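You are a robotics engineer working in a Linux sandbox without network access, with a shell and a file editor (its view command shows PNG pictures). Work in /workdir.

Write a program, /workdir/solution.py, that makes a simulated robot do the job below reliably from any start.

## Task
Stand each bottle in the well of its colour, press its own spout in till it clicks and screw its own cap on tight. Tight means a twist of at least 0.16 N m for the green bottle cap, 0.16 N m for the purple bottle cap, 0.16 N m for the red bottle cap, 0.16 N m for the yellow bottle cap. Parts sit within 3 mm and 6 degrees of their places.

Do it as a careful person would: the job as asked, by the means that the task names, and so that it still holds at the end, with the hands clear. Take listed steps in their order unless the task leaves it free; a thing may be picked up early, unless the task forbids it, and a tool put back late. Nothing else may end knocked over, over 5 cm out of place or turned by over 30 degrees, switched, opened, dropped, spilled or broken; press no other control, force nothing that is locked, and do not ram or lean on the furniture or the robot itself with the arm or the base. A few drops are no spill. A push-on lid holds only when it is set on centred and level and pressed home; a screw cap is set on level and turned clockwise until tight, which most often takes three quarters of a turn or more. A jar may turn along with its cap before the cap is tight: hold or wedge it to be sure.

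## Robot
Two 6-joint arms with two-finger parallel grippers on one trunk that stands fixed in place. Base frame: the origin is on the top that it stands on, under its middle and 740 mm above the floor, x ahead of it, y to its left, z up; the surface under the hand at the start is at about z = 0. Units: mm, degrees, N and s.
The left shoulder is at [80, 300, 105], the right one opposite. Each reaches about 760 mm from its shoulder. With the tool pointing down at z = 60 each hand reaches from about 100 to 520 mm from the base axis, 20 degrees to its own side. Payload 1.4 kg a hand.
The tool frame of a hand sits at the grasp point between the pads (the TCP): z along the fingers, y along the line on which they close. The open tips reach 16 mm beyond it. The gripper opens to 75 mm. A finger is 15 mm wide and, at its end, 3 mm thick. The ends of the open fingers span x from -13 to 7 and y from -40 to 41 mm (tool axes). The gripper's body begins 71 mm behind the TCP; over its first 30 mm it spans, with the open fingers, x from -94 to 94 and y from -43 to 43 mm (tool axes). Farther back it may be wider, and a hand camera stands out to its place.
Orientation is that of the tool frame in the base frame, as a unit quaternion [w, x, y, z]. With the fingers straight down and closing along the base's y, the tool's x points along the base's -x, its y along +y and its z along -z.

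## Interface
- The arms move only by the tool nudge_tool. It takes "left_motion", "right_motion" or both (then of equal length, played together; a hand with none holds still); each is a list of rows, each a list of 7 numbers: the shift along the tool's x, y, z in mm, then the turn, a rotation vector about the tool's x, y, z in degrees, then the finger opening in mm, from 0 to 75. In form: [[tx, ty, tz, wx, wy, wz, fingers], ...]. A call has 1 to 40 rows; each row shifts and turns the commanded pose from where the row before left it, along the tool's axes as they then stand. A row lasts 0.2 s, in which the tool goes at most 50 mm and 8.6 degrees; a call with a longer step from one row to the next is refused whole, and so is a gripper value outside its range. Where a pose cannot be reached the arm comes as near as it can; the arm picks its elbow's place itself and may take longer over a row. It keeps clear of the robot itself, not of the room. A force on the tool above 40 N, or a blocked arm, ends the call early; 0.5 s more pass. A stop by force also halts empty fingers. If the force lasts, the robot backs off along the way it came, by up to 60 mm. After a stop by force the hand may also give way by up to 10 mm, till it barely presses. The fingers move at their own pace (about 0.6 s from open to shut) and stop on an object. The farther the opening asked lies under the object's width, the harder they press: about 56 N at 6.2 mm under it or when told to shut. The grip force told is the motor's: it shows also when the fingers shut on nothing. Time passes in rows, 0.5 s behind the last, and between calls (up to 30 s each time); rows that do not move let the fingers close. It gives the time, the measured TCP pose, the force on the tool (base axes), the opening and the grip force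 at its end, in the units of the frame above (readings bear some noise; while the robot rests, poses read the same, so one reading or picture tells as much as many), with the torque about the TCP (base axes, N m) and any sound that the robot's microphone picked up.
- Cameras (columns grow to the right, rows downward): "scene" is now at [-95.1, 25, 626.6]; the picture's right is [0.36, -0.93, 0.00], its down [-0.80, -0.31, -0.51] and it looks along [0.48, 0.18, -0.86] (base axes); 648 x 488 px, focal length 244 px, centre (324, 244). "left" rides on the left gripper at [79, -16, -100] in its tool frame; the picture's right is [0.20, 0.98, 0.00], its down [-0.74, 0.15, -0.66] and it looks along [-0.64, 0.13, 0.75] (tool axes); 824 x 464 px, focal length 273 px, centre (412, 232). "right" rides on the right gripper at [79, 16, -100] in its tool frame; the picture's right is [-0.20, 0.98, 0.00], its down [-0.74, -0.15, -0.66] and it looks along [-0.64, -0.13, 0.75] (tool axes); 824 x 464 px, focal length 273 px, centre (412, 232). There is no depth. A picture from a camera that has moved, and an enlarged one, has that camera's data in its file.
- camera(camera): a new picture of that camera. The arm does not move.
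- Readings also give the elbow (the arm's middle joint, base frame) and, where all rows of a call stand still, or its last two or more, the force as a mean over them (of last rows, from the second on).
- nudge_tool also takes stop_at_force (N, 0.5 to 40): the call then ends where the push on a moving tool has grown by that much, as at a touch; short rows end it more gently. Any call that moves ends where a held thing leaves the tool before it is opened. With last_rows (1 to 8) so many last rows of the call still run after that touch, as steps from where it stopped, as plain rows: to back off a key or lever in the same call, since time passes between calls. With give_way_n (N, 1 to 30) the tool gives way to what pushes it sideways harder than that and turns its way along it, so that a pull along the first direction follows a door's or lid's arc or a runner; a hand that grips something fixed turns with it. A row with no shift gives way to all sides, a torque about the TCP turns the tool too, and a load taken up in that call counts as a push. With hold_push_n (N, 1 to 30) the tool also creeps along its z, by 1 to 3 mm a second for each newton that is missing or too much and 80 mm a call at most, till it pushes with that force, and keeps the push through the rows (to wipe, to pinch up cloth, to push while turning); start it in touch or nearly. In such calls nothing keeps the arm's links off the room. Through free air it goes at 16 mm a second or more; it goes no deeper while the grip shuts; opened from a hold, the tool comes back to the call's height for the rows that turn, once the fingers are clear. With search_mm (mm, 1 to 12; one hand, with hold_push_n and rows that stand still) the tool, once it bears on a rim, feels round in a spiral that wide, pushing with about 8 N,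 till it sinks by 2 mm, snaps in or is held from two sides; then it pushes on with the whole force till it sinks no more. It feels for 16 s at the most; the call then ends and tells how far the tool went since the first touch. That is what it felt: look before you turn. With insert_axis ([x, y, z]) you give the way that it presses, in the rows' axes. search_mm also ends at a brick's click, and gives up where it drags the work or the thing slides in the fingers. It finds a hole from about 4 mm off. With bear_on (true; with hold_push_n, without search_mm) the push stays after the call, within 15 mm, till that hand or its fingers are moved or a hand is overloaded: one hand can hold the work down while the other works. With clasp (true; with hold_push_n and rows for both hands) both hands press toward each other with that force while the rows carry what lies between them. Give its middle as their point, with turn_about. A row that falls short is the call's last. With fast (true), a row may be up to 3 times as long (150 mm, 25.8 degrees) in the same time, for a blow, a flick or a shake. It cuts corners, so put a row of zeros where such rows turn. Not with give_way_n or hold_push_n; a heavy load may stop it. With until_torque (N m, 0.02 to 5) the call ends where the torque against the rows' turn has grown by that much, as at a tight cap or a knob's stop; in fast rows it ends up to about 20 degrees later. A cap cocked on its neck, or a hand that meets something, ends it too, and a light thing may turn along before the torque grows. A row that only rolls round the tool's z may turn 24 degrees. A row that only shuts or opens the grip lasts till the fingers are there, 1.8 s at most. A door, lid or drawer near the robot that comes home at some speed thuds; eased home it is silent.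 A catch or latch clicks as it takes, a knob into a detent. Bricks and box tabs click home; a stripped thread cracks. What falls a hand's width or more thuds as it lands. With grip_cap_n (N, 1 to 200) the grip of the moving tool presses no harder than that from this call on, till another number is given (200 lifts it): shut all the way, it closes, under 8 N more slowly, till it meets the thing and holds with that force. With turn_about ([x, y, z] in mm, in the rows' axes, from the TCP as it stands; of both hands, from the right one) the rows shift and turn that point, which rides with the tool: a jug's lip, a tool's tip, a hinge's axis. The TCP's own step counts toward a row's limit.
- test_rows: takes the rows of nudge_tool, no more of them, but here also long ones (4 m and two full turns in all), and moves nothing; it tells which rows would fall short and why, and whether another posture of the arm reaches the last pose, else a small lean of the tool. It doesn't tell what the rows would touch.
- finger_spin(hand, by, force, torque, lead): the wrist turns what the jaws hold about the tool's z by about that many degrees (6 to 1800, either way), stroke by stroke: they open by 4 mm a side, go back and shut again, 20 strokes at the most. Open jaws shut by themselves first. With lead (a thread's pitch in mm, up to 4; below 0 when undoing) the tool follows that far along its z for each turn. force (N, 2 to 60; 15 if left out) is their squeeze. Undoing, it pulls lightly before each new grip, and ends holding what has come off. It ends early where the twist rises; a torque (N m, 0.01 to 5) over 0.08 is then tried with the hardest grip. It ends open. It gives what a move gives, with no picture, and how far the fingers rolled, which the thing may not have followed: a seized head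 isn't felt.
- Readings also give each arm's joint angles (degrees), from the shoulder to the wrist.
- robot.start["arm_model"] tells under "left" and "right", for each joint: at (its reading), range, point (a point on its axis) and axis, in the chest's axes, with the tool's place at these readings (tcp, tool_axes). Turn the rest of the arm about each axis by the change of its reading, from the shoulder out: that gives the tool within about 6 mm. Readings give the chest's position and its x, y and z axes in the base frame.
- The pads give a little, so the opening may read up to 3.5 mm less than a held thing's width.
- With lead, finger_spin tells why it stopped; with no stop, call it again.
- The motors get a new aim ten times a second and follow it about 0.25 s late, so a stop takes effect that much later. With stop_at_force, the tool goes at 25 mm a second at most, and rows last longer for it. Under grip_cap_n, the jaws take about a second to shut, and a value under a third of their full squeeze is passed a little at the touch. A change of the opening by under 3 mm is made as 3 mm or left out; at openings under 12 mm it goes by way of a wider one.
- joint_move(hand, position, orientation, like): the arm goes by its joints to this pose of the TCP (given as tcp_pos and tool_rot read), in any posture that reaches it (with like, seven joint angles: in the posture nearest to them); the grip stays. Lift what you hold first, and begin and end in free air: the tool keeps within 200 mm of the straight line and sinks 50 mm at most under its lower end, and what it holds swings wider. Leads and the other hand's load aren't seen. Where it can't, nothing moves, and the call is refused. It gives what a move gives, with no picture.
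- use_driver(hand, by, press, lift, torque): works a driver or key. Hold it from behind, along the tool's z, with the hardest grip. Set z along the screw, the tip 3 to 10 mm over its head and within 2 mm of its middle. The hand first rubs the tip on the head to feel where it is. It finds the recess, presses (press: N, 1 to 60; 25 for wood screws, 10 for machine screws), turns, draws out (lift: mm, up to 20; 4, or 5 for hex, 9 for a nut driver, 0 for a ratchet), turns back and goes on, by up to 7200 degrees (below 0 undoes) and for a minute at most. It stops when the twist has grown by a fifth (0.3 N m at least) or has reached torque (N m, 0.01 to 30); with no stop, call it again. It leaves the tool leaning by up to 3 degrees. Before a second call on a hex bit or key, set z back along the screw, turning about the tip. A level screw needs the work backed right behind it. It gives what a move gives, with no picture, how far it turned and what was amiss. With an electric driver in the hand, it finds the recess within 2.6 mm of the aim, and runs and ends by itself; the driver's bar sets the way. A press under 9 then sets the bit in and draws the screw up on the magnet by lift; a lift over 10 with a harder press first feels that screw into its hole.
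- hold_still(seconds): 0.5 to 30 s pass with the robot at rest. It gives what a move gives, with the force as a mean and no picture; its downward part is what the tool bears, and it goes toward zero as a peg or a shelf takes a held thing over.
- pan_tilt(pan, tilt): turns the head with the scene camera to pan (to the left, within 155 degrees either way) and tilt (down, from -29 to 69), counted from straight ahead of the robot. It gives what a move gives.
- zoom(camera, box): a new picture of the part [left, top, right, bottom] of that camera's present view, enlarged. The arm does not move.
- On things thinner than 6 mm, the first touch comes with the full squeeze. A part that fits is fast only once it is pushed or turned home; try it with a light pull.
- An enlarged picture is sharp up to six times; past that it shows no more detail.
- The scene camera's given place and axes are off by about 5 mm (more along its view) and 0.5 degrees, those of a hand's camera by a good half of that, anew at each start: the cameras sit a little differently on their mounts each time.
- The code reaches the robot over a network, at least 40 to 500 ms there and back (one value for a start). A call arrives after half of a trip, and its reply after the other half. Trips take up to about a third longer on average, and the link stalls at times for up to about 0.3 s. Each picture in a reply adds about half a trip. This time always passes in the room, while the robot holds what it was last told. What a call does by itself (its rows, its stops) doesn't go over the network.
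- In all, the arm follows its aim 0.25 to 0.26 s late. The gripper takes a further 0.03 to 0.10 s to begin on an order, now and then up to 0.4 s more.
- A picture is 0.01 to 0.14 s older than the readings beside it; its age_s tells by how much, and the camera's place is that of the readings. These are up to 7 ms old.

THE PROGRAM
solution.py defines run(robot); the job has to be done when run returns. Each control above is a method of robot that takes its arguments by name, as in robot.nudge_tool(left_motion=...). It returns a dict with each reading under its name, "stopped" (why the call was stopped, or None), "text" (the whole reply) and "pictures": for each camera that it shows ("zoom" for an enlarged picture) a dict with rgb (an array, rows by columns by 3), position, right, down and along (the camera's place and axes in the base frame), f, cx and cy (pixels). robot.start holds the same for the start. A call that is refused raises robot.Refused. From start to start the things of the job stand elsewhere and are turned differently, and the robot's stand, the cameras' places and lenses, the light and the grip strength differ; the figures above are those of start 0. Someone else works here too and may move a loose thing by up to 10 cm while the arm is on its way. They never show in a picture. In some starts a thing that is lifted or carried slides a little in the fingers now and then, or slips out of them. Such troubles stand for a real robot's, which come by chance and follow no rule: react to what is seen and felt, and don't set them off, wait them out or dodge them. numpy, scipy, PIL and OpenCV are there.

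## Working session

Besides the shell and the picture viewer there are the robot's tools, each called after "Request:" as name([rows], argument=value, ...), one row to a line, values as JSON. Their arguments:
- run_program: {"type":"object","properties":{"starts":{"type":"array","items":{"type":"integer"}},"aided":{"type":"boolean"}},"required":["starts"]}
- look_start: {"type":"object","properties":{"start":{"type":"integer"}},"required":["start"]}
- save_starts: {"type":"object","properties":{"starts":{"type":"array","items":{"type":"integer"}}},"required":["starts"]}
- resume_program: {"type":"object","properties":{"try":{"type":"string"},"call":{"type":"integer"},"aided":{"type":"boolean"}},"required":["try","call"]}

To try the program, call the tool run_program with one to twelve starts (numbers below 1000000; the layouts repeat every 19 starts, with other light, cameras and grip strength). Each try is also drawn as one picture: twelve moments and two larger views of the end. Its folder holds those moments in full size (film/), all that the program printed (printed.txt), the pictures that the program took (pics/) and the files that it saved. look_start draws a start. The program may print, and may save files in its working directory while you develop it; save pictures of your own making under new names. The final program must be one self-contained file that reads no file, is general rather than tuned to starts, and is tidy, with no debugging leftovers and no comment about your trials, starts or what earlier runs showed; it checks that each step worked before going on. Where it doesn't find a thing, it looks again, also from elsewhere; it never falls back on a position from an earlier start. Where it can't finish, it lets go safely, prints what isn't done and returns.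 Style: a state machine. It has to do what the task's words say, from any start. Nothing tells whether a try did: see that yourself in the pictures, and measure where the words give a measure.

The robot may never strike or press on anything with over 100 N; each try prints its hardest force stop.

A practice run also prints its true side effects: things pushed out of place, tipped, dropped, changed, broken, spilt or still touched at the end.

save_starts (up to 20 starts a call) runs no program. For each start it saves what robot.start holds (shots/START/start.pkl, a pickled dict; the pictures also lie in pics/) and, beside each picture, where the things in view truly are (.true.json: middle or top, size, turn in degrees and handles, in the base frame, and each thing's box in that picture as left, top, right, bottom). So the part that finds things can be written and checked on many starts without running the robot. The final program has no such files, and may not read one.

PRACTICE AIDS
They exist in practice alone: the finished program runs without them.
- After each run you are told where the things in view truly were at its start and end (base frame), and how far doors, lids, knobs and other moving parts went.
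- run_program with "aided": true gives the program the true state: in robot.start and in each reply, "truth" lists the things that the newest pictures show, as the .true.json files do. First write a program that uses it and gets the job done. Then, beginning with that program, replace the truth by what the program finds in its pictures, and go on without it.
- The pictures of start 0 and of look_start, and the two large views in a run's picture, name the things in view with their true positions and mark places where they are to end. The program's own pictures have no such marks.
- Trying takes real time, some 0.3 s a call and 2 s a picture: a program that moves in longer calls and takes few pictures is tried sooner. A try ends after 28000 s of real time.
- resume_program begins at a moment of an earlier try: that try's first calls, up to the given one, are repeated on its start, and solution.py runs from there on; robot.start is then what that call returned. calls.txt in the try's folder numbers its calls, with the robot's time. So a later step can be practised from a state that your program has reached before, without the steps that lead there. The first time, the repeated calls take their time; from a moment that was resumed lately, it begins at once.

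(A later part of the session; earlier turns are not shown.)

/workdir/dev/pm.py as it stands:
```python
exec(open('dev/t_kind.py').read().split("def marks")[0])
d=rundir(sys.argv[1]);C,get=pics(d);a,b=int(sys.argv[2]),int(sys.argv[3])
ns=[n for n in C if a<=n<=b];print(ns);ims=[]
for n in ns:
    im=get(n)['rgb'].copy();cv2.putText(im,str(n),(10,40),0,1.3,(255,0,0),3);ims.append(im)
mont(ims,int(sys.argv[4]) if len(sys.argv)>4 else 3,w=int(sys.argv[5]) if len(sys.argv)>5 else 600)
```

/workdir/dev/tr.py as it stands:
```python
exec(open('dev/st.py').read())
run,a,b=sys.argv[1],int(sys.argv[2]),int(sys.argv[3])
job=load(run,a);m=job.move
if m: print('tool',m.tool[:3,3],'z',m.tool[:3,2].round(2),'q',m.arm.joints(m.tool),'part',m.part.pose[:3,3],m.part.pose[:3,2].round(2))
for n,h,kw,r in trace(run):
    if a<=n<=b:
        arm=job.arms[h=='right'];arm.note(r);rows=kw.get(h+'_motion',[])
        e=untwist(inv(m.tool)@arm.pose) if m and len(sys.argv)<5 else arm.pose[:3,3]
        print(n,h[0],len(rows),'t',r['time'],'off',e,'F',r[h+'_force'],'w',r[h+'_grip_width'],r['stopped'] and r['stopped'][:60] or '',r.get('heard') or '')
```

```bash
cd /workdir && sed -n '/^\[42\] ==/,/^\[88\]/p' runs/046_start160/log.txt | cut -c1-200; python dev/tr.py 046_start160 76 84; python dev/pm.py 046_start160 60 84 3 600
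```

```text
[42] == approach purple spout right stage cost 9.4 w20.4 o34.4 pitch 60 t=0 cpu=25
[44] fit [ 0.  -0.   0.3 -0.1 -0.2 -0. ] [0.8 0.9 0.6] red cap:0.89 green spout:0.95 purple spout:0.98
[47] fit [-0.1 -0.  -1.1 -0.1  0.  -0. ] [0.8 0.9 0.6] green spout:0.95 purple spout:0.95
[47] == grasp purple spout right stage cost 3.7 w20.4 o34.4 pitch 60 t=0 cpu=26
[64] fit [-0. -0. -0.  0. -0.  0.] [0. 0. 0.] purple spout:0.33[0.8 0.1 0.6]
[64] == carry t=0 cpu=26
[65] == lay_down t=153 cpu=30
[66] fit [-0. -0.  0.  0.  0.  0.] [0. 0. 0.] purple spout:0.44[ 0.3  0.1 -0.5]
[73] fit [ 0.   0.  -0.3  0.1 -0.1 -0. ] [1.1 0.9 0.6] yellow bottle:0.97 purple spout:0.98
[73] == choose t=0 cpu=30
[76] fit [ 0.3  0.2  0.7 -0.   0.  -0. ] [0.7 0.8 0.8] rack:0.41 board:0.65 purple bottle:0.45 red bottle:0.51 yellow bottle:0.54 green cap:0.81 purple cap:0.84 red cap:0.74 yellow cap:0.89 green spou
[76] == approach green bottle right  cost 2.1 w36 o50.0 pitch 70 t=0 cpu=32
[79] fit [-1.4 -0.4  1.1  0.  -0.   0. ] [0.3 0.5 0.5] rack:0.86 green bottle:0.51 red bottle:0.93 yellow bottle:0.49 green spout:0.94 purple spout:0.96 yellow spout:0.79
[82] fit [-0.7  0.8 -0.   0.1  0.1  0. ] [0.5 0.5 0.6] rack:0.87 red bottle:0.91 purple spout:0.74 yellow spout:0.93
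[82] == choose t=0 cpu=33
[84] fit [ 0.2 -0.   0.4  0.   0.   0. ] [0.7 0.8 0.9] rack:0.42 board:0.65 purple bottle:0.47 red bottle:0.51 yellow bottle:0.57 green cap:0.77 purple cap:0.84 red cap:0.77 yellow cap:0.86 green spou
[84] found green bottle [319.6  36.6  18. ] tilt 90 ev 0.00
[84] == approach purple bottle left  cost 2.1 w36 o50.0 pitch 70 t=0 cpu=35
[87] fit [-0.   1.8  0.  -0.3 -0.1 -0.1] [0.3 0.4 0.3] rack:0.69 board:0.91 purple bottle:0.83 green cap:0.65 red cap:0.76 yellow cap:0.84 red spout:0.80
[90] fit [ 0.3  1.1  0.5 -0.1  0.  -0. ] [0.5 0.3 0.5] rack:0.51 board:0.95 purple bottle:0.77
[90] == grasp purple bottle left  cost 2.2 w36 o50.0 pitch 70 t=0 cpu=36
[107] fit [ 0. -0.  0.  0.  0.  0.] [0. 0. 0.] purple bottle:0.66[-1.5  0.3 -0.9]
[107] fit [ 0. -0.  0.  0.  0.  0.] [0. 0. 0.] purple bottle:0.65[-1.4  0.1 -1.4]
[107] fit [ 0. -0. -0.  0.  0.  0.] [0. 0. 0.] purple bottle:0.46[-1.1  0.2  0.4]
[107] fit [-0. -0. -0.  0. -0.  0.] [0. 0. 0.] purple bottle:0.66[0.9 0.2 5.2]
[107] == carry t=0 cpu=36
[108] == fit t=234 cpu=36
[112] fit [-0.6 -0.3 -0.7 -0.   0.  -0.2] [0.3 0.2 0.3] rack:0.44 green cap:0.87 purple cap:0.80 red cap:0.50 green spout:0.83 yellow spout:0.91
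[113] fit [-0. -0. -0.  0. -0.  0.] [0. 0. 0.] purple bottle:0.67[-0.2  0.1  1.3]
[113] fit [-0.  0. -0. -0. -0. -0.] [0. 0. 0.] purple bottle:0.65[-0.4  0.   1.4]
[113] fit [ 0. -0.  0.  0.  0.  0.] [0. 0. 0.] purple bottle:0.67[-2.9  0.1 -4.6]
[113] fit [-0.  0. -0. -0. -0. -0.] [0. 0. 0.] purple bottle:0.66[2.  0.1 7.6]
[115] fit [-0.4 -0.3 -0.5  0.  -0.  -0.2] [0.3 0.2 0.3] rack:0.45 green cap:0.88 purple cap:0.82 red cap:0.48 green spout:0.80 yellow spout:0.88
[121]   in 0 12.191228294061162 [ 0.7 -0.5  8.6] [2.0, -2.6, 0.3]
[122]   in 0 -3.4061783822426435 [ 0.3 -0.5 -0.5] [-0.2, 0.2, 1.1]
[123]   home [ 1.4 -0.4 -0.8] [-4.5, 3.8, 1.5]
[127] fit [ 0.9 -0.2 -0.4  0.1  0.  -0.1] [0.3 0.4 0.3] rack:0.55 purple bottle:0.93 purple cap:0.77 yellow cap:0.89 green spout:0.92 yellow spout:0.88
[127] fit [-0.  0.  0. -0. -0.  0.] [0. 0. 0.] purple bottle:0.91
[127]   inspect purple bottle 0.69 0.0 0.91 -2.1
[127] == choose t=0 cpu=37
[130] fit [ 0.3  0.1  0.8 -0.   0.   0. ] [0.7 0.8 0.8] rack:0.47 board:0.65 purple bottle:0.26 red bottle:0.50 yellow bottle:0.56 green cap:0.80 purple cap:0.86 red cap:0.77 yellow cap:0.86 green spo
[130] == approach red bottle right  cost 2.1 w36 o50.0 pitch 70 t=0 cpu=39
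[133] fit [ 0.1 -0.1  0.   0.   0.  -0.1] [0.2 0.2 0.2] rack:0.79 purple bottle:0.46 red bottle:0.93 yellow bottle:0.92 red cap:0.81 yellow cap:0.81 green spout:0.95 purple spout:0.98 yellow spout:0.4
[136] fit [-0.9  0.4 -0.2  0.  -0.   0.1] [0.2 0.4 0.3] rack:0.79 purple bottle:0.54 red bottle:0.94 green spout:0.99 purple spout:0.53 yellow spout:0.90
[136] == grasp red bottle right  cost 2.2 w36 o50.0 pitch 70 t=0 cpu=40
[148] fit [-0.  0.  0. -0. -0. -0.] [0. 0. 0.] red bottle:0.64[ 0.9 -0.3 -0.8]
[148] fit [-0.  0.  0. -0. -0. -0.] [0. 0. 0.] red bottle:0.64[ 0.7 -0.3 -0.7]
[148] fit [ 0.  0.  0. -0.  0. -0.] [0. 0. 0.] red bottle:0.64[-1.8 -0.4 -7. ]
[148] fit [-0.  0. -0. -0. -0. -0.] [0. 0. 0.] red bottle:0.64[ 3.3 -0.3  5.5]
[148] == carry t=0 cpu=40
[149] == fit t=298 cpu=41
[154] fit [-0.5 -0.4 -0.1 -0.1  0.   0. ] [0.2 0.2 0.1] rack:0.83 green bottle:0.55 purple bottle:0.45 red cap:0.80 yellow cap:0.86 purple spout:1.00 yellow spout:0.93
[155] fit [-0. -0.  0.  0. -0.  0.] [0. 0. 0.] red bottle:0.60[ 0.7  0.3 -0.9]
[155] fit [-0. -0.  0.  0. -0.  0.] [0. 0. 0.] red bottle:0.60[ 0.6  0.3 -0.9]
[155] fit [ 0. -0.  0.  0.  0.  0.] [0. 0. 0.] red bottle:0.59[-2.1  0.1 -6.8]
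[155] fit [-0. -0. -0.  0. -0.  0.] [0. 0. 0.] red bottle:0.60[3.1 0.3 5.5]
[157] fit [-0.   0.3 -0.1 -0.1 -0.   0.1] [0.1 0.1 0.1] rack:0.82 green bottle:0.54 purple bottle:0.47 red cap:0.82 yellow cap:0.87 purple spout:0.96 yellow spout:0.89
[163]   in 0 15.762213160451864 [-0.4 -0.2 18.1] [1.2, 0.3, -0.7]
[164]   in 0 6.101865206854001 [ 0.  -0.1  9.1] [0.2, -0.9, 0.0]
[165]   in 0 -2.8925277402155274 [0.  0.  0.9] [-0.8, 0.5, -0.5]
[166]   home [ 0.3  0.3 -0.2] [0.6, 1.0, 1.7]
[170] fit [ 0.4 -1.2  0.4 -0.1  0.1 -0.2] [0.2 0.2 0.2] rack:0.86 purple bottle:0.65 red bottle:0.89 green spout:0.48 yellow spout:0.92
[170] fit [-0. -0.  0.  0. -0. -0.] [0. 0. 0.] red bottle:0.97
[170]   inspect red bottle 1.0 0.0 0.97 -1.9
[170] == choose t=0 cpu=42
[172] fit [ 0.3  0.1  0.7 -0.   0.   0. ] [0.7 0.8 0.8] rack:0.47 board:0.66 green bottle:0.55 purple bottle:0.33 red bottle:0.33 yellow bottle:0.56 green cap:0.77 purple cap:0.85 red cap:0.83 yellow 
[172] == approach yellow bottle right  cost 4.0 w36 o50.0 pitch 40 t=0 cpu=44
[176] fit [-0.1  0.1  0.4  0.1  0.1 -0. ] [0.8 0.9 0.5] yellow bottle:0.91 purple spout:0.91
[179] fit [ 0.1 -0.  -0.2 -0.1 -0.1 -0. ] [0.9 1.  0.5] yellow bottle:0.83
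[179] == grasp yellow bottle right  cost 4.0 w36 o50.0 pitch 40 t=0 cpu=44
[191] fit [-0.  0.  0. -0.  0. -0.] [0. 0. 0.] yellow bottle:0.69[ 0.8 -0.3 -1.1]
[191] fit [-0.  0.  0. -0.  0. -0.] [0. 0. 0.] yellow bottle:0.69[ 0.3 -0.4 -0.9]
[191] fit [ 0.  0.  0. -0.  0. -0.] [0. 0. 0.] yellow bottle:0.69[-5.  -0.4 -5.3]
[191] fit [-0.  0.  0. -0. -0. -0.] [0. 0. 0.] yellow bottle:0.46[ 2.1 -0.3  0.1]
[191] == carry t=0 cpu=44
[192] == fit t=366 cpu=45
[197] fit [-0.4  0.5 -0.3  0.   0.1  0. ] [0.2 0.2 0.3] rack:0.61 purple bottle:0.28 red bottle:0.50 red cap:0.80 yellow cap:0.91
[198] fit [-0. -0.  0.  0. -0.  0.] [0. 0. 0.] yellow bottle:0.72[ 0.8  0.1 -0.9]
[198] fit [-0. -0.  0.  0. -0.  0.] [0. 0. 0.] yellow bottle:0.73[ 0.6 -0.  -0.7]
[198] fit [-0. -0. -0.  0. -0.  0.] [0. 0. 0.] yellow bottle:0.60[2.4 0.1 0.1]
[198] fit [-0. -0. -0.  0. -0.  0.] [0. 0. 0.] yellow bottle:0.50[3.1 0.1 0.8]
[201] fit [ 0.  -0.  -0.1  0.   0.   0. ] [0.2 0.2 0.2] rack:0.61 purple bottle:0.31 red bottle:0.49 red cap:0.81 yellow cap:0.90
[207]   in 0 14.351627980584041 [ 0.5 -0.2 16.3] [-0.3, -0.2, -0.2]
[208]   in 0 4.268625381396959 [ 0.5 -0.4  6.4] [0.0, 0.4, -0.5]
[209]   in 0 -5 [ 0.9  0.3 -0.5] [0.2, 0.0, 0.5]
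[210]   home [ 1.3 -0.2 -0.3] [0.8, 0.1, 2.2]
[214] fit [ 0.2 -0.7  0.1 -0.  -0.  -0.1] [0.3 0.2 0.3] rack:0.68 red bottle:0.37 yellow bottle:0.53 yellow cap:0.93
[214] fit [ 0.  0.  0.  0. -0.  0.] [0. 0. 0.] yellow bottle:0.69
[214]   inspect yellow bottle 0.56 0.1 0.69 -3.6
[214] == choose t=0 cpu=45
[216] fit [-0.1  0.2  1.2 -0.   0.   0. ] [0.7 0.8 0.8] rack:0.48 board:0.66 green bottle:0.56 purple bottle:0.33 red bottle:0.43 yellow bottle:0.32 green cap:0.81 purple cap:0.85 red cap:0.74 yellow 
[216] == approach green bottle left stage cost 10.7 w36 o50.0 pitch 60 t=0 cpu=50
[219] fit [ 0.6  0.   0.9 -0.1 -0.2  0.2] [0.3 0.2 0.4] rack:0.53 green bottle:0.69 green cap:0.78 purple cap:0.80 red cap:0.88 green spout:0.75 purple spout:0.92 yellow spout:0.89
[222] fit [-0.4 -0.9  0.7  0.1 -0.   0. ] [0.2 0.3 0.3] rack:0.30 board:0.60 green bottle:0.60 purple bottle:0.35 red cap:0.75 green spout:0.90
[222] == grasp green bottle left stage cost 6.1 w36 o50.0 pitch 60 t=0 cpu=51
[230] fit [ 0.  0. -0. -0. -0. -0.] [0. 0. 0.] green bottle:0.32[-0.9 -0.1  1.5]
[230] fit [-0.  0. -0. -0. -0. -0.] [0. 0. 0.] green bottle:0.02[-0.3 -0.5  4.2]
[230] fit [ 0.  0. -0. -0.  0. -0.] [0. 0. 0.] green bottle:0.27[-5.1 -0.1  3.4]
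[230] fit [0. 0. 0. 0. 0. 0.] [0. 0. 0.] green bottle:0.00[0. 0. 0.]
[230] fit [-0. -0.  0.  0. -0.  0.] [0. 0. 0.] green bottle:0.18[ 5.6 -0.1 -1.6]
[230] fit [-0. -0.  0.  0. -0.  0.] [0. 0. 0.] green bottle:0.20[ 0.3  0.  -0.2]
[230] fit [-0.  0. -0. -0. -0. -0.] [0. 0. 0.] green bottle:0.01[ 1.7 -0.1  1.2]
[230] fit [-0.  0. -0. -0. -0. -0.] [0. 0. 0.] green bottle:0.37[ 1.4  0.3 -1.8]
[230] fit [ 0.  0. -0. -0. -0. -0.] [0. 0. 0.] green bottle:0.37[-5.1  0.1 -1.7]
[230] fit [-0.  0. -0. -0. -0. -0.] [0. 0. 0.] green bottle:0.38[ 7.9  0.5 -1.8]
[230] fit [ 0.  0. -0. -0. -0. -0.] [0. 0. 0.] green bottle:0.32[-1.4  0.2  2.5]
[230] fit [ 0.  0. -0. -0.  0. -0.] [0. 0. 0.] green bottle:0.32[-6.9 -0.2  4.8]
[230] fit [-0.  0.  0. -0. -0. -0.] [0. 0. 0.] green bottle:0.33[ 4.4  0.4 -0.4]
[230] fit [ 0.  0. -0. -0.  0. -0.] [0. 0. 0.] green bottle:0.36[-2.4  0.2  6.4]
[230] fit [ 0.  0. -0. -0.  0. -0.] [0. 0. 0.] green bottle:0.34[-4.4 -0.2  6.6]
[230] fit [ 0.  0. -0. -0. -0. -0.] [0. 0. 0.] green bottle:0.40[1.  0.3 3.1]
[230] fit [ 0.  0. -0. -0.  0. -0.] [0. 0. 0.] green bottle:0.08[ 1.8 -2.   4.9]
[230] fit [ 0. -0.  0.  0.  0.  0.] [0. 0. 0.] green bottle:0.69[ 4.5 -0.5  2.1]
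[230] fit [ 0. -0. -0.  0.  0.  0.] [0. 0. 0.] green bottle:0.52[-3.1  0.8 13.5]
[230] fit [ 0. -0.  0.  0.  0.  0.] [0. 0. 0.] green bottle:0.22[-6.4 -0.3 -1.8]
[230] fit [ 0. -0. -0.  0. -0.  0.] [0. 0. 0.] green bottle:0.23[-6.5 -0.7  4.7]
[230] fit [ 0.  0. -0. -0.  0. -0.] [0. 0. 0.] green bottle:0.10[-5.  -0.6  0.5]
[230] fit [-0. -0.  0.  0.  0.  0.] [0. 0. 0.] green bottle:0.09[-3.3  0.2 -8.2]
[230] fit [ 0. -0.  0.  0.  0.  0.] [0. 0. 0.] green bottle:0.09[-3.2  0.1 -7.8]
[230] fit [ 0.  0.  0. -0.  0. -0.] [0. 0. 0.] green bottle:0.07[-0.4 -0.4  0.6]
[230] fit [ 0. -0. -0.  0. -0.  0.] [0. 0. 0.] green bottle:0.18[-1.   2.9  1.1]
[230] fit [ 0. -0.  0.  0.  0. -0.] [0. 0. 0.] green bottle:0.17[-3.1  1.  -5.4]
[230] fit [-0. -0.  0.  0.  0.  0.] [0. 0. 0.] green bottle:0.19[5.  2.1 0. ]
[230] fit [ 0.  0. -0. -0. -0. -0.] [0. 0. 0.] green bottle:0.17[-1.4 -2.5  2.5]
[230] fit [ 0.  0.  0. -0.  0. -0.] [0. 0. 0.] green bottle:0.16[-3.1 -3.4 -3.2]
[230] fit [-0.  0. -0. -0. -0. -0.] [0. 0. 0.] green bottle:0.15[ 2.9 -0.3  1.2]
[230] fit [-0.  0. -0. -0. -0. -0.] [0. 0. 0.] green bottle:0.08[-0.4  0.  -0.4]
[230] fit [ 0.  0.  0. -0.  0. -0.] [0. 0. 0.] green bottle:0.08[-1.4 -0.3 -1.7]
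[230] fit [-0.  0. -0. -0. -0. -0.] [0. 0. 0.] green bottle:0.11[ 0.5 -0.6  0.4]
[230] == carry t=0 cpu=52
[231] == lay_down t=426 cpu=53
[232] fit [-0. -0.  0.  0. -0.  0.] [0. 0. 0.] green bottle:0.80[ 0.6  0.5 -1.1]
[237] STOP stopped in row 2 (left hand): the force on the tool passed its limit at 46 N (the readings are from after the stop); the commanded pose is now the measured one []
[237] lay_down: the left arm was stopped: stopped in row 2 (left hand): the force on the tool passed its limit at 46 N (the readings are from after the stop); the commanded pose is now the measured on
[237] == recover t=432 cpu=53
[238] == carry t=434 cpu=53
[240] == lay_down t=438 cpu=55
[241] fit [-0.  0.  0. -0. -0. -0.] [0. 0. 0.] green bottle:0.50[ 0.5  0.1 -0.8]
[241] fit [ 0.  0.  0. -0.  0. -0.] [0. 0. 0.] green bottle:0.40[-3.  -0.1 -4. ]
[241] fit [ 0.  0. -0. -0.  0. -0.] [0. 0. 0.] green bottle:0.15[-7.  -0.4 -0.8]
[241] fit [-0.  0.  0. -0. -0. -0.] [0. 0. 0.] green bottle:0.40[ 3.3 -0.1 -2.9]
[241] fit [ 0.  0. -0. -0.  0. -0.] [0. 0. 0.] green bottle:0.54[-9.  -0.3  0.6]
[241] fit [ 0.  0. -0. -0.  0. -0.] [0. 0. 0.] green bottle:0.35[-7.2  0.7  0.4]
[241] fit [ 0.  0. -0. -0. -0. -0.] [0. 0. 0.] green bottle:0.57[-3.  -0.1 -1.3]
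[241] fit [ 0. -0. -0.  0.  0.  0.] [0. 0. 0.] green bottle:0.29[-3.4 -1.5 10.1]
[241] fit [ 0. -0.  0.  0.  0.  0.] [0. 0. 0.] green bottle:0.43[-5.6  0.  -4.1]
[241] fit [ 0.  0. -0. -0.  0. -0.] [0. 0. 0.] green bottle:0.43[-4.1 -0.4  3.1]
[241] fit [-0. -0.  0. -0. -0.  0.] [0. 0. 0.] green bottle:0.56[ 0.7  0.2 -1. ]
[241] fit [ 0. -0. -0. -0. -0. -0.] [0. 0. 0.] green bottle:0.56[-2.4  0.1  5.1]
[241] fit [-0. -0.  0.  0.  0.  0.] [0. 0. 0.] green bottle:0.49[ 3.3  0.3 -6.6]
[241] fit [ 0.  0. -0. -0.  0. -0.] [0. 0. 0.] green bottle:0.26[-5.8 -0.6  2.9]
[241] fit [ 0.  0. -0. -0.  0. -0.] [0. 0. 0.] green bottle:0.24[-1.6 -0.4  7.2]
[241] fit [ 0.  0. -0. -0. -0. -0.] [0. 0. 0.] green bottle:0.27[-6.3 -0.1  5.4]
[241] fit [ 0.  0. -0. -0.  0. -0.] [0. 0. 0.] green bottle:0.30[-13.7  -0.6   8.9]
[241] fit [ 0.  0. -0. -0.  0. -0.] [0. 0. 0.] green bottle:0.20[-11.5  -1.1   4.4]
[241] fit [ 0.  0. -0. -0. -0. -0.] [0. 0. 0.] green bottle:0.33[-13.9  -0.1   9.5]
[241] fit [ 0.  0.  0. -0.  0. -0.] [0. 0. 0.] green bottle:0.22[-0.1  0.5 -0. ]
[241] fit [ 0.  0. -0. -0.  0. -0.] [0. 0. 0.] green bottle:0.08[ 0.   0.1 -0. ]
[241] fit [ 0.  0.  0. -0.  0. -0.] [0. 0. 0.] green bottle:0.26[-0.2  0.4 -0.3]
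[241] fit [-0. -0.  0.  0.  0.  0.] [0. 0. 0.] green bottle:0.12[-1.3  0.5 -1.4]
[241] fit [ 0.  0. -0.  0.  0. -0.] [0. 0. 0.] green bottle:0.29[-4.5 -0.4  2.8]
[241] fit [-0. -0. -0.  0. -0.  0.] [0. 0. 0.] green bottle:0.05[-0.7 -0.1 -0.4]
[241] fit [ 0.  0. -0. -0. -0. -0.] [0. 0. 0.] green bottle:0.52[-1.6 -1.2  1.4]
[241] fit [ 0.  0.  0. -0.  0. -0.] [0. 0. 0.] green bottle:0.40[-2.2 -1.5 -0.8]
[241] fit [-0.  0.  0. -0.  0. -0.] [0. 0. 0.] green bottle:0.49[ 0.5 -1.2 -3.6]
[241] fit [ 0. -0. -0.  0.  0.  0.] [0. 0. 0.] green bottle:0.44[-2.6  0.3  0.6]
[241] fit [ 0.  0. -0. -0.  0. -0.] [0. 0. 0.] green bottle:0.45[-4.8  0.8  5.3]
[241] fit [ 0. -0.  0.  0.  0.  0.] [0. 0. 0.] green bottle:0.44[-1.3 -0.2 -2.4]
[241] fit [ 0. -0. -0. -0.  0. -0.] [0. 0. 0.] green bottle:0.40[-4.   1.1  1.2]
[241] fit [ 0.  0. -0. -0.  0. -0.] [0. 0. 0.] green bottle:0.40[-4.2  1.5  2. ]
[241] fit [ 0. -0.  0.  0.  0.  0.] [0. 0. 0.] green bottle:0.37[-3.9  0.6  0.4]
[246] STOP stopped in row 2 (left hand): the force on the tool passed its limit at 54 N (the readings are from after the stop); the commanded pose is now the measured one []
[246] lay_down: the left arm was stopped: stopped in row 2 (left hand): the force on the tool passed its limit at 54 N (the readings are from after the stop); the commanded pose is now the measured on
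[246] == recover t=444 cpu=56
[246] == carry t=444 cpu=56
[248] == lay_down t=447 cpu=57
[249] fit [-0.  0.  0. -0. -0. -0.] [0. 0. 0.] green bottle:0.49[ 0.4  0.1 -0.7]
[249] fit [ 0.  0.  0. -0.  0. -0.] [0. 0. 0.] green bottle:0.41[-3.1 -0.4 -3.9]
< truncated lines 179-442 >
...1.  -1.9  1.2] [0.3, -0.1, 2.2]
[621] fit [ 0.4  0.1 -0.1  0.1  0.2  0. ] [0.5 0.6 0.4] purple bottle:0.31 red bottle:0.59 green cap:0.48 red cap:0.85
[621] fit [ 0. -0.  0. -0. -0.  0.] [0. 0. 0.] red spout:0.87
[621]   inspect red spout 0.67 0.33 0.87 0.6
[621] == press t=0 cpu=94
[626] fit [-0.1 -0.2  0.3  0.1  0.   0. ] [0.3 0.2 0.2] rack:0.64 board:1.00 green bottle:0.44 purple bottle:0.59 red bottle:0.36 yellow bottle:0.45 red cap:0.77 yellow cap:0.95
[627] fit [-0.1  0.2  0.3 -0.   0.  -0. ] [0.3 0.4 0.3] rack:0.74 green bottle:0.36 purple bottle:0.58 red bottle:0.54 yellow bottle:0.56 red cap:0.88 yellow cap:0.94
[627] fit [ 0.  0. -0.  0. -0.  0.] [0. 0. 0.] red spout:0.84
[627]   inspect red spout 1.0 0.0 0.84 1.9
[637] SOUND heard snap
[637]   press 19 [-1.3, -0.55, 17.05] [-0.6  0.8 -2.5]
[640] fit [ 0.4 -0.1  0.4  0.   0.1 -0. ] [0.3 0.4 0.3] rack:0.75 green bottle:0.24 purple bottle:0.65 red bottle:0.52 yellow bottle:0.55 red cap:0.86 yellow cap:0.94
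[640] fit [ 0.  0.  0.  0. -0.  0.] [0. 0. 0.] red spout:0.92
[640]   inspect red spout 1.0 0.0 0.92 1.4
[640] == choose t=0 cpu=95
[642] fit [ 0.3  0.   1.5 -0.   0.1  0. ] [0.7 0.8 0.7] rack:0.56 board:0.65 green bottle:0.37 purple bottle:0.31 red bottle:0.43 yellow bottle:0.37 green cap:0.80 purple cap:0.92 red cap:0.74 yellow 
[642] == approach green cap right  cost 4.9 w32 o46.0 pitch 60 t=0 cpu=96
[645] fit [-0.  -0.1 -0.2  0.1 -0.  -0. ] [0.7 0.7 0.4] rack:0.94 green cap:0.92 purple cap:0.81
[648] fit [ 0.   0.  -0.5 -0.   0.  -0. ] [0.8 0.9 0.4] green cap:0.98
[648] == grasp green cap right  cost 4.6 w32 o46.0 pitch 60 t=0 cpu=97
[659] fit [-0. -0. -0.  0. -0.  0.] [0. 0. 0.] green cap:0.58[0.  0.1 2. ]
[659] fit [ 0. -0. -0.  0. -0.  0.] [0. 0. 0.] green cap:0.59[-0.2  0.1  2.3]
[659] fit [ 0. -0.  0.  0.  0.  0.] [0. 0. 0.] green cap:0.58[-6.2  0.1 -1.3]
[659] fit [-0. -0. -0.  0. -0.  0.] [0. 0. 0.] green cap:0.19[ 4.3  0.1 -0.3]
[659] == carry t=0 cpu=97
[660] == fit t=1124 cpu=97
[665] fit [-0.5  0.3  0.2  0.1  0.1  0.3] [0.4 0.5 0.4] rack:0.38 green bottle:0.86 purple bottle:0.47 red bottle:0.48 yellow bottle:0.45 yellow cap:0.84
[666] fit [ 0.  0. -0. -0. -0. -0.] [0. 0. 0.] green cap:0.52[-0.4 -0.   0.6]
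[666] fit [ 0.  0. -0. -0. -0. -0.] [0. 0. 0.] green cap:0.53[-0.4 -0.1  0.6]
[666] fit [-0. -0.  0.  0.  0.  0.] [0. 0. 0.] green cap:0.25[ 1.1  0.3 -5.9]
[666] fit [-0. -0.  0.  0. -0.  0.] [0. 0. 0.] green cap:0.19[ 5.   0.3 -3.1]
[668] fit [-0.2 -0.4  0.5  0.1  0.1  0.1] [0.4 0.4 0.4] rack:0.42 green bottle:0.80 purple bottle:0.43 red bottle:0.40 yellow bottle:0.36 yellow cap:0.79
[674]   in 0 22.699901141939137 [ 0.4 -0.1 24.2] [-0.5, -0.3, 0.4]
[675]   in 0 12.179536996319626 [ 0.6  0.1 14.3] [0.3, -0.6, 0.6]
[676]   in 0 2.3361816279579557 [1.  0.4 3.3] [0.0, 0.2, 0.4]
[677]   home [ 1.4  0.4 -1.2] [0.1, -0.6, 2.6]
[681] fit [ 0.3 -0.5  0.5 -0.  -0.   0.1] [0.5 0.5 0.4] green bottle:0.70 purple bottle:0.71 red bottle:0.58 yellow bottle:0.31
[681] fit [ 0.  0. -0.  0. -0.  0.] [0. 0. 0.] green cap:0.90
[681]   inspect green cap 1.0 0.0 0.9 9.8
[681] == screw t=0 cpu=97
[683] fit [-0.2 -0.2 -0.2 -0.1 -0.  -0. ] [0.5 0.5 0.5] rack:0.52 green bottle:0.33 purple bottle:0.94
[684] fit [-0.3 -0.1 -0.1 -0.  -0.1 -0. ] [0.5 0.5 0.5] rack:0.62 green bottle:0.37 purple bottle:0.63
[684] fit [ 0. -0. -0. -0. -0.  0.] [0. 0. 0.] green cap:0.75
[684]   inspect green cap 1.0 0.0 0.75 9.1
[691]   twist 120 119 0.04 30.4 False
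[695]   twist 240 120 0.07 30.4 False
[699]   twist 360 120 0.04 30.4 False
[703]   twist 480 120 0.08 30.4 False
[707]   twist 600 119 0.03 30.7 False
[711]   twist 720 120 0.02 30.7 False
[715]   twist 840 120 0.02 30.7 False
[719]   twist 960 120 0.05 31.0 False
[723]   twist 1080 119 0.21 31.0 True
[727]   step 5 0.15
[728]   step 10 0.19
[729]   step 15 0.23
[730]   step 20 0.17
[731]   step 25 0.13
[732]   step 30 0.31
[732]   twist 1200 29 0.21 30.4 True
[735] fit [-0.1 -0.2  0.1 -0.1 -0.   0. ] [0.5 0.5 0.4] rack:0.71 green bottle:0.43 purple bottle:0.59
[735] fit [ 0.  0.  0.  0. -0. -0.] [0. 0. 0.] green cap:0.63
[735]   inspect green cap 1.0 0.0 0.63 -0.2
[735] == choose t=0 cpu=100
[737] fit [ 0.1  0.   1.5 -0.   0.1  0. ] [0.7 0.8 0.8] rack:0.56 board:0.63 green bottle:0.27 purple bottle:0.32 red bottle:0.44 yellow bottle:0.37 purple cap:0.88 red cap:0.75 yellow cap:0.91
[737] == approach yellow cap right  cost 5.8 w32 o46.0 pitch 60 t=0 cpu=101
[740] fit [ 0.  -0.   0.2  0.  -0.1 -0. ] [0.8 0.8 0.4] board:0.93 red cap:0.76 yellow cap:0.96
[743] fit [-0.1  0.  -0.1 -0.1  0.1  0. ] [0.8 0.9 0.4] board:0.85 red cap:0.69 yellow cap:0.92
[743] == grasp yellow cap right  cost 5.8 w32 o46.0 pitch 60 t=0 cpu=102
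[757] fit [ 0.  0.  0. -0.  0. -0.] [0. 0. 0.] yellow cap:0.30[-0.9 -0.  -0.5]
[757] == carry t=0 cpu=102
[758] == fit t=1337 cpu=102
[763] fit [ 1.  -0.7  0.7 -0.   0.  -0.1] [0.5 0.5 0.4] rack:0.56 green bottle:0.55 purple bottle:0.53 red bottle:0.58 yellow bottle:0.35
[764] fit [-0. -0. -0.  0. -0.  0.] [0. 0. 0.] yellow cap:0.38[0.2 0.3 0.4]
[767] fit [ 0.4  0.1  0.6 -0.   0.  -0.1] [0.5 0.4 0.4] rack:0.56 green bottle:0.58 purple bottle:0.52 red bottle:0.68 yellow bottle:0.40
[773]   in 0 22.330039298056988 [-0.7 -0.  25.4] [0.0, -0.9, -0.1]
[774]   in 0 13.365454170007098 [ 0.1 -0.1 16.7] [-1.4, 0.6, 0.1]
[775]   in 0 4.718990651582146 [0.1 0.3 7.9] [0.5, 0.7, 0.4]
[776]   in 0 -4.062407246062307 [ 0.8 -0.3 -0.3] [-1.4, -0.3, 0.5]
[777]   home [ 0.9 -0.5 -0.3] [-0.3, 0.3, 2.6]
[781] fit [-0.4  1.8  0.3  0.   0.1  0.2] [0.5 0.4 0.3] rack:0.65 green bottle:0.69 purple bottle:0.59 red bottle:0.62 yellow bottle:0.32
[781] fit [-0.  0. -0.  0.  0.  0.] [0. 0. 0.] yellow cap:0.67
[781]   inspect yellow cap 0.97 0.0 0.67 9.9
[781] == screw t=0 cpu=103
[783] fit [-0.4 -0.5 -0.2 -0.1 -0.1 -0.1] [0.2 0.2 0.3] rack:0.73 green bottle:0.28 purple bottle:0.43 red bottle:0.42 yellow bottle:0.54
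[784] fit [-0.1 -0.  -0.5 -0.  -0.  -0. ] [0.3 0.3 0.3] rack:0.64 green bottle:0.40 purple bottle:0.52 red bottle:0.50 yellow bottle:0.61
[784] fit [-0. -0.  0. -0. -0. -0.] [0. 0. 0.] yellow cap:0.80
[784]   inspect yellow cap 1.0 0.0 0.8 8.6
[790]   twist 120 120 0.01 30.4 False
[794]   twist 240 120 0.0 30.4 False
[798]   twist 360 120 0.05 30.4 False
[802]   twist 480 120 0.03 30.4 False
[806]   twist 600 120 0.04 30.4 False
[810]   twist 720 120 0.04 30.4 False
[814]   twist 840 120 0.05 30.4 False
[818]   twist 960 120 0.06 30.4 False
[822]   twist 1080 119 0.19 30.4 True
[826]   step 5 0.22
[827]   step 10 0.27
[828]   step 15 0.47
[828]   twist 1200 13 0.19 30.7 True
[831] fit [-0.3  0.7  0.1  0.   0.1  0.2] [0.4 0.3 0.4] rack:0.61 purple bottle:0.76 red bottle:0.61 yellow bottle:0.79
[831] fit [-0.  0.  0.  0. -0.  0.] [0. 0. 0.] yellow cap:0.63
[831]   inspect yellow cap 1.0 0.0 0.63 0.3
[831] == choose t=0 cpu=104
[833] fit [ 0.2  0.1  1.2 -0.   0.1  0. ] [0.7 0.8 0.8] rack:0.55 board:0.63 green bottle:0.26 purple bottle:0.32 red bottle:0.44 yellow bottle:0.39 purple cap:0.88 red cap:0.74
[833] == approach purple cap right  cost 7.4 w32 o46.0 pitch 40 t=0 cpu=104
[836] fit [ 0.   0.1 -1.  -0.  -0.  -0.1] [0.5 0.5 0.3] rack:0.66 board:0.93 red bottle:0.59 yellow bottle:0.37 purple cap:0.90 red cap:0.95
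[839] fit [ 0.1 -0.2  0.3 -0.1 -0.  -0. ] [0.6 0.7 0.3] rack:0.72 board:0.76 purple cap:0.77 red cap:0.84
[839] == grasp purple cap right  cost 7.6 w32 o46.0 pitch 40 t=0 cpu=105
[850] fit [-0.  0.  0. -0. -0. -0.] [0. 0. 0.] purple cap:0.63[ 1.  -0.  -0.8]
[850] == carry t=0 cpu=105
[851] == fit t=1538 cpu=105
[856] fit [ 0.5 -0.5 -0.7 -0.1  0.1 -0.2] [0.5 0.5 0.2] rack:0.45 green bottle:0.27 red bottle:0.48 yellow bottle:0.56
[857] fit [-0. -0.  0.  0. -0.  0.] [0. 0. 0.] purple cap:0.56[ 0.6  0.  -0.6]
[859] fit [ 0.3 -0.3 -0.2 -0.   0.  -0.2] [0.5 0.5 0.2] rack:0.45 green bottle:0.29 red bottle:0.45 yellow bottle:0.59
[863]   in 0 22.80851693021536 [ 0.6  0.8 24.4] [-0.3, -0.6, 1.3]
[864]   in 0 12.379998846477335 [ 1.6  0.6 14.7] [0.9, -1.0, 0.8]
[865]   in 0 2.657702490275753 [0.5 0.4 4.8] [-0.7, -0.5, 1.1]
[866]   in 0 -5 [ 0.3  0.7 -0.5] [0.8, 0.0, 2.6]
[867]   home [ 0.5  0.5 -0.5] [0.2, -1.0, 2.6]
[871] fit [-0.4  0.8 -0.6  0.2  0.1  0.2] [0.5 0.5 0.2] rack:0.56 green bottle:0.33 purple bottle:0.35 yellow bottle:0.75
[871] fit [-0.  0.  0.  0.  0.  0.] [0. 0. 0.] purple cap:0.63
[871]   inspect purple cap 1.0 0.0 0.63 8.6
[871] == screw t=0 cpu=106
[873] fit [ 0.3 -0.5  0.1  0.  -0.1 -0.1] [0.3 0.3 0.3] rack:0.63 green bottle:0.23 purple bottle:0.33 red bottle:0.85 yellow bottle:0.34
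[874] fit [ 0.1 -0.4  0.1  0.1 -0.  -0.1] [0.4 0.4 0.3] rack:0.75 green bottle:0.24 purple bottle:0.38 red bottle:0.86
[874] fit [-0.  0.  0.  0. -0.  0.] [0. 0. 0.] purple cap:0.77
[874]   inspect purple cap 1.0 0.0 0.77 9.0
[881]   twist 120 120 -0.01 31.0 False
[885]   twist 240 119 0.03 31.0 False
[889]   twist 360 119 -0.01 31.0 False
[893]   twist 480 119 0.03 31.0 False
[897]   twist 600 120 0.03 31.0 False
[901]   twist 720 120 0.04 31.0 False
[905]   twist 840 120 0.08 30.7 False
[909]   twist 960 119 0.07 30.7 False
[913] STOP stopped in row 20 (right hand): the torque grew by the amount asked; the commanded pose is now the measured one []
[913]   twist 1080 118 0.07 30.4 True
[917]   step 5 0.17
[918]   step 10 0.23
[919]   step 15 0.27
[920]   step 20 0.46
[920]   twist 1200 18 0.07 30.4 True
[923] fit [-0.3  0.   0.2  0.  -0.   0. ] [0.3 0.4 0.3] rack:0.76 green bottle:0.32 purple bottle:0.65 red bottle:0.63 yellow bottle:0.33
[923] fit [-0.  0.  0.  0. -0.  0.] [0. 0. 0.] purple cap:0.61
[923]   inspect purple cap 1.0 0.0 0.61 0.0
[923] == choose t=0 cpu=107
[926] fit [ 0.5 -0.1  0.6 -0.   0.1  0. ] [0.7 0.8 0.8] rack:0.61 board:0.55 green bottle:0.28 purple bottle:0.30 red bottle:0.49 yellow bottle:0.37 red cap:0.79
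[926] == approach red cap right stage cost 14.0 w32 o56.0 pitch 35 t=0 cpu=111
[929] fit [ 0.  -0.   0.1  0.  -0.   0. ] [0.7 0.9 0.6] red cap:0.92
[932] fit [-0.   0.  -0.2  0.   0.  -0. ] [0.7 0.9 0.5] red cap:0.89
[932] == grasp red cap right stage cost 9.3 w32 o56.0 pitch 35 t=0 cpu=111
[948] fit [-0. -0. -0.  0. -0.  0.] [0. 0. 0.] red cap:0.81[0.5 0.4 1.7]
[948] == carry t=0 cpu=111
[949] STOP stopped in row 6 (right hand): the held thing left the tool; the commanded pose is now the measured one []
[949] carry: the right arm was stopped: stopped in row 6 (right hand): the held thing left the tool; the commanded pose is now the measured one
[949] == recover t=1754 cpu=117
[952] found red cap [ 791.9 -203.5   15.8] tilt 90 ev 1.74
[952] fit [-0. -0. -0. -0.  0.  0.] [0.8 0.9 0.6] red cap:0.95
[952] == choose t=0 cpu=118
[955] fit [ 0.3 -0.1  0.7  0.   0.   0. ] [0.7 0.8 0.7] rack:0.58 board:0.56 green bottle:0.32 purple bottle:0.33 red bottle:0.48 yellow bottle:0.38 red cap:0.81
[955] == approach red cap right stage cost 17.2 w32 o39.0 pitch 34 t=0 cpu=123
[958] fit [ 0.  0.  0.  0. -0. -0.] [0.8 0.9 0.6] red cap:0.90
[958] == choose t=0 cpu=124
[960] fit [ 0.3  0.   0.6 -0.   0.   0. ] [0.7 0.8 0.7] rack:0.59 board:0.56 green bottle:0.31 purple bottle:0.33 red bottle:0.48 yellow bottle:0.38 red cap:0.79
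[960] == approach red cap right stage cost 17.0 w32 o39.0 pitch 34 t=0 cpu=130
[962] fit [-0.   0.  -0.2 -0.   0.   0. ] [0.8 1.  0.6] red cap:0.92
[962] == choose t=0 cpu=130
[964] fit [ 0.3 -0.1  0.7  0.   0.   0. ] [0.7 0.8 0.8] rack:0.58 board:0.55 green bottle:0.30 purple bottle:0.32 red bottle:0.49 yellow bottle:0.37 red cap:0.81
[964] == approach red cap right stage cost 17.1 w32 o39.0 pitch 34 t=0 cpu=135
[966] fit [ 0.  0. -0.  0. -0.  0.] [0.9 1.  0.6] red cap:0.91
[966] == choose t=0 cpu=136
[968] fit [ 0.4  0.1  0.6 -0.   0.   0. ] [0.7 0.8 0.7] rack:0.61 board:0.64 green bottle:0.28 purple bottle:0.34 red bottle:0.46 yellow bottle:0.38 red cap:0.76
[968] == approach red cap right stage cost 16.5 w32 o39.0 pitch 34 t=0 cpu=141
[970] fit [-0.   0.  -0.1  0.   0.   0. ] [0.9 1.  0.6] red cap:0.90
[970] == choose t=0 cpu=141
[972] fit [ 0.5  0.1  0.8 -0.   0.1  0. ] [0.7 0.8 0.8] rack:0.60 board:0.52 green bottle:0.28 purple bottle:0.31 red bottle:0.45 yellow bottle:0.37 red cap:0.76
[972] == approach red cap right stage cost 16.8 w32 o39.0 pitch 34 t=0 cpu=146
[974] fit [-0.   0.  -0.2  0.   0.   0. ] [0.9 1.1 0.6] red cap:0.89
[974] == choose t=0 cpu=147
[976] fit [ 0.3 -0.1  0.6  0.   0.   0. ] [0.7 0.8 0.8] rack:0.60 board:0.56 green bottle:0.32 purple bottle:0.32 red bottle:0.49 yellow bottle:0.40 red cap:0.79
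[976] == approach red cap right stage cost 16.5 w32 o39.0 pitch 34 t=0 cpu=152
[978] fit [ 0.   0.   0.1  0.  -0.   0. ] [0.9 1.1 0.6] red cap:0.93
[978] == choose t=0 cpu=152
[980] fit [ 0.6  0.1  0.6 -0.   0.1  0. ] [0.7 0.8 0.7] rack:0.60 board:0.51 green bottle:0.27 purple bottle:0.34 red bottle:0.46 yellow bottle:0.38 red cap:0.76
[980] == approach red cap right stage cost 16.5 w32 o39.0 pitch 34 t=0 cpu=160
[982] fit [-0.   0.  -0.1  0.   0.   0. ] [1.  1.1 0.6] red cap:0.90
[982] == choose t=0 cpu=160
[984] fit [ 0.3  0.1  0.7 -0.   0.   0. ] [0.7 0.8 0.7] rack:0.60 board:0.64 green bottle:0.26 purple bottle:0.31 red bottle:0.47 yellow bottle:0.38 red cap:0.77
[984] == approach red cap right stage cost 16.3 w32 o39.0 pitch 34 t=0 cpu=165
[986] fit [ 0.  0.  0.  0. -0.  0.] [1.  1.1 0.6] red cap:0.92
[986] == choose t=0 cpu=165
[988] fit [ 0.5  0.   0.7 -0.   0.1  0. ] [0.7 0.8 0.8] rack:0.60 board:0.51 green bottle:0.27 purple bottle:0.33 red bottle:0.45 yellow bottle:0.37 red cap:0.75
[988] == approach red cap right stage cost 16.7 w32 o39.0 pitch 34 t=0 cpu=172
[990] fit [ 0.   0.  -0.1  0.  -0.   0. ] [1.  1.2 0.6] red cap:0.91
[990] == choose t=0 cpu=172
[992] fit [ 0.5 -0.   0.9 -0.   0.1  0. ] [0.7 0.8 0.8] rack:0.61 board:0.51 green bottle:0.28 purple bottle:0.33 red bottle:0.48 yellow bottle:0.38 red cap:0.78
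[992] == approach red cap right stage cost 16.5 w32 o39.0 pitch 34 t=0 cpu=178
[994] fit [ 0.   0.  -0.1  0.  -0.   0. ] [1.  1.2 0.6] red cap:0.90
[994] == choose t=0 cpu=178
[996] fit [ 0.4 -0.1  0.8  0.   0.1  0. ] [0.7 0.8 0.7] rack:0.59 board:0.53 green bottle:0.30 purple bottle:0.32 red bottle:0.48 yellow bottle:0.38 red cap:0.78
[996] == approach red cap right stage cost 16.7 w32 o39.0 pitch 34 t=0 cpu=183
[998] fit [ 0.   0.  -0.1  0.  -0.   0. ] [1.  1.2 0.6] red cap:0.93
[998] == choose t=0 cpu=183
[999] == report t=2010 cpu=184
[999] Not done: red cap
tool [273.1  71.9  56.3] z [ 0.2  0.3 -0.9] q [58.4 26.8 -3.5 49.3 -0.6 13.6] part [274.3  73.4  -0. ] [ 0. -0.  1.]
77 r 3 t 176.3 off [ 402.6 -256.  -306.    36.7    3.2   96.2] F [0.5, -0.2, 1.3] w 74.6  
78 r 36 t 184.1 off [-15.    0.7 -89.1   0.1   0.2   0. ] F [-0.3, -1.1, -0.3] w 74.6  
80 r 3 t 186.1 off [-15.    0.4 -88.9   0.1   0.3   0.1] F [-1.0, -1.3, -0.5] w 50.5  
81 r 5 t 187.7 off [ -6.5   0.7 -34.9   0.1  -0.5   0.5] F [0.2, -0.3, -0.1] w 50.5  
83 r 37 t 196.2 off [ 403.1 -254.8 -306.1   36.7    3.2   96.4] F [-0.2, 1.4, -1.8] w 50.5  
[64, 66, 73, 76, 79, 82, 84]
```

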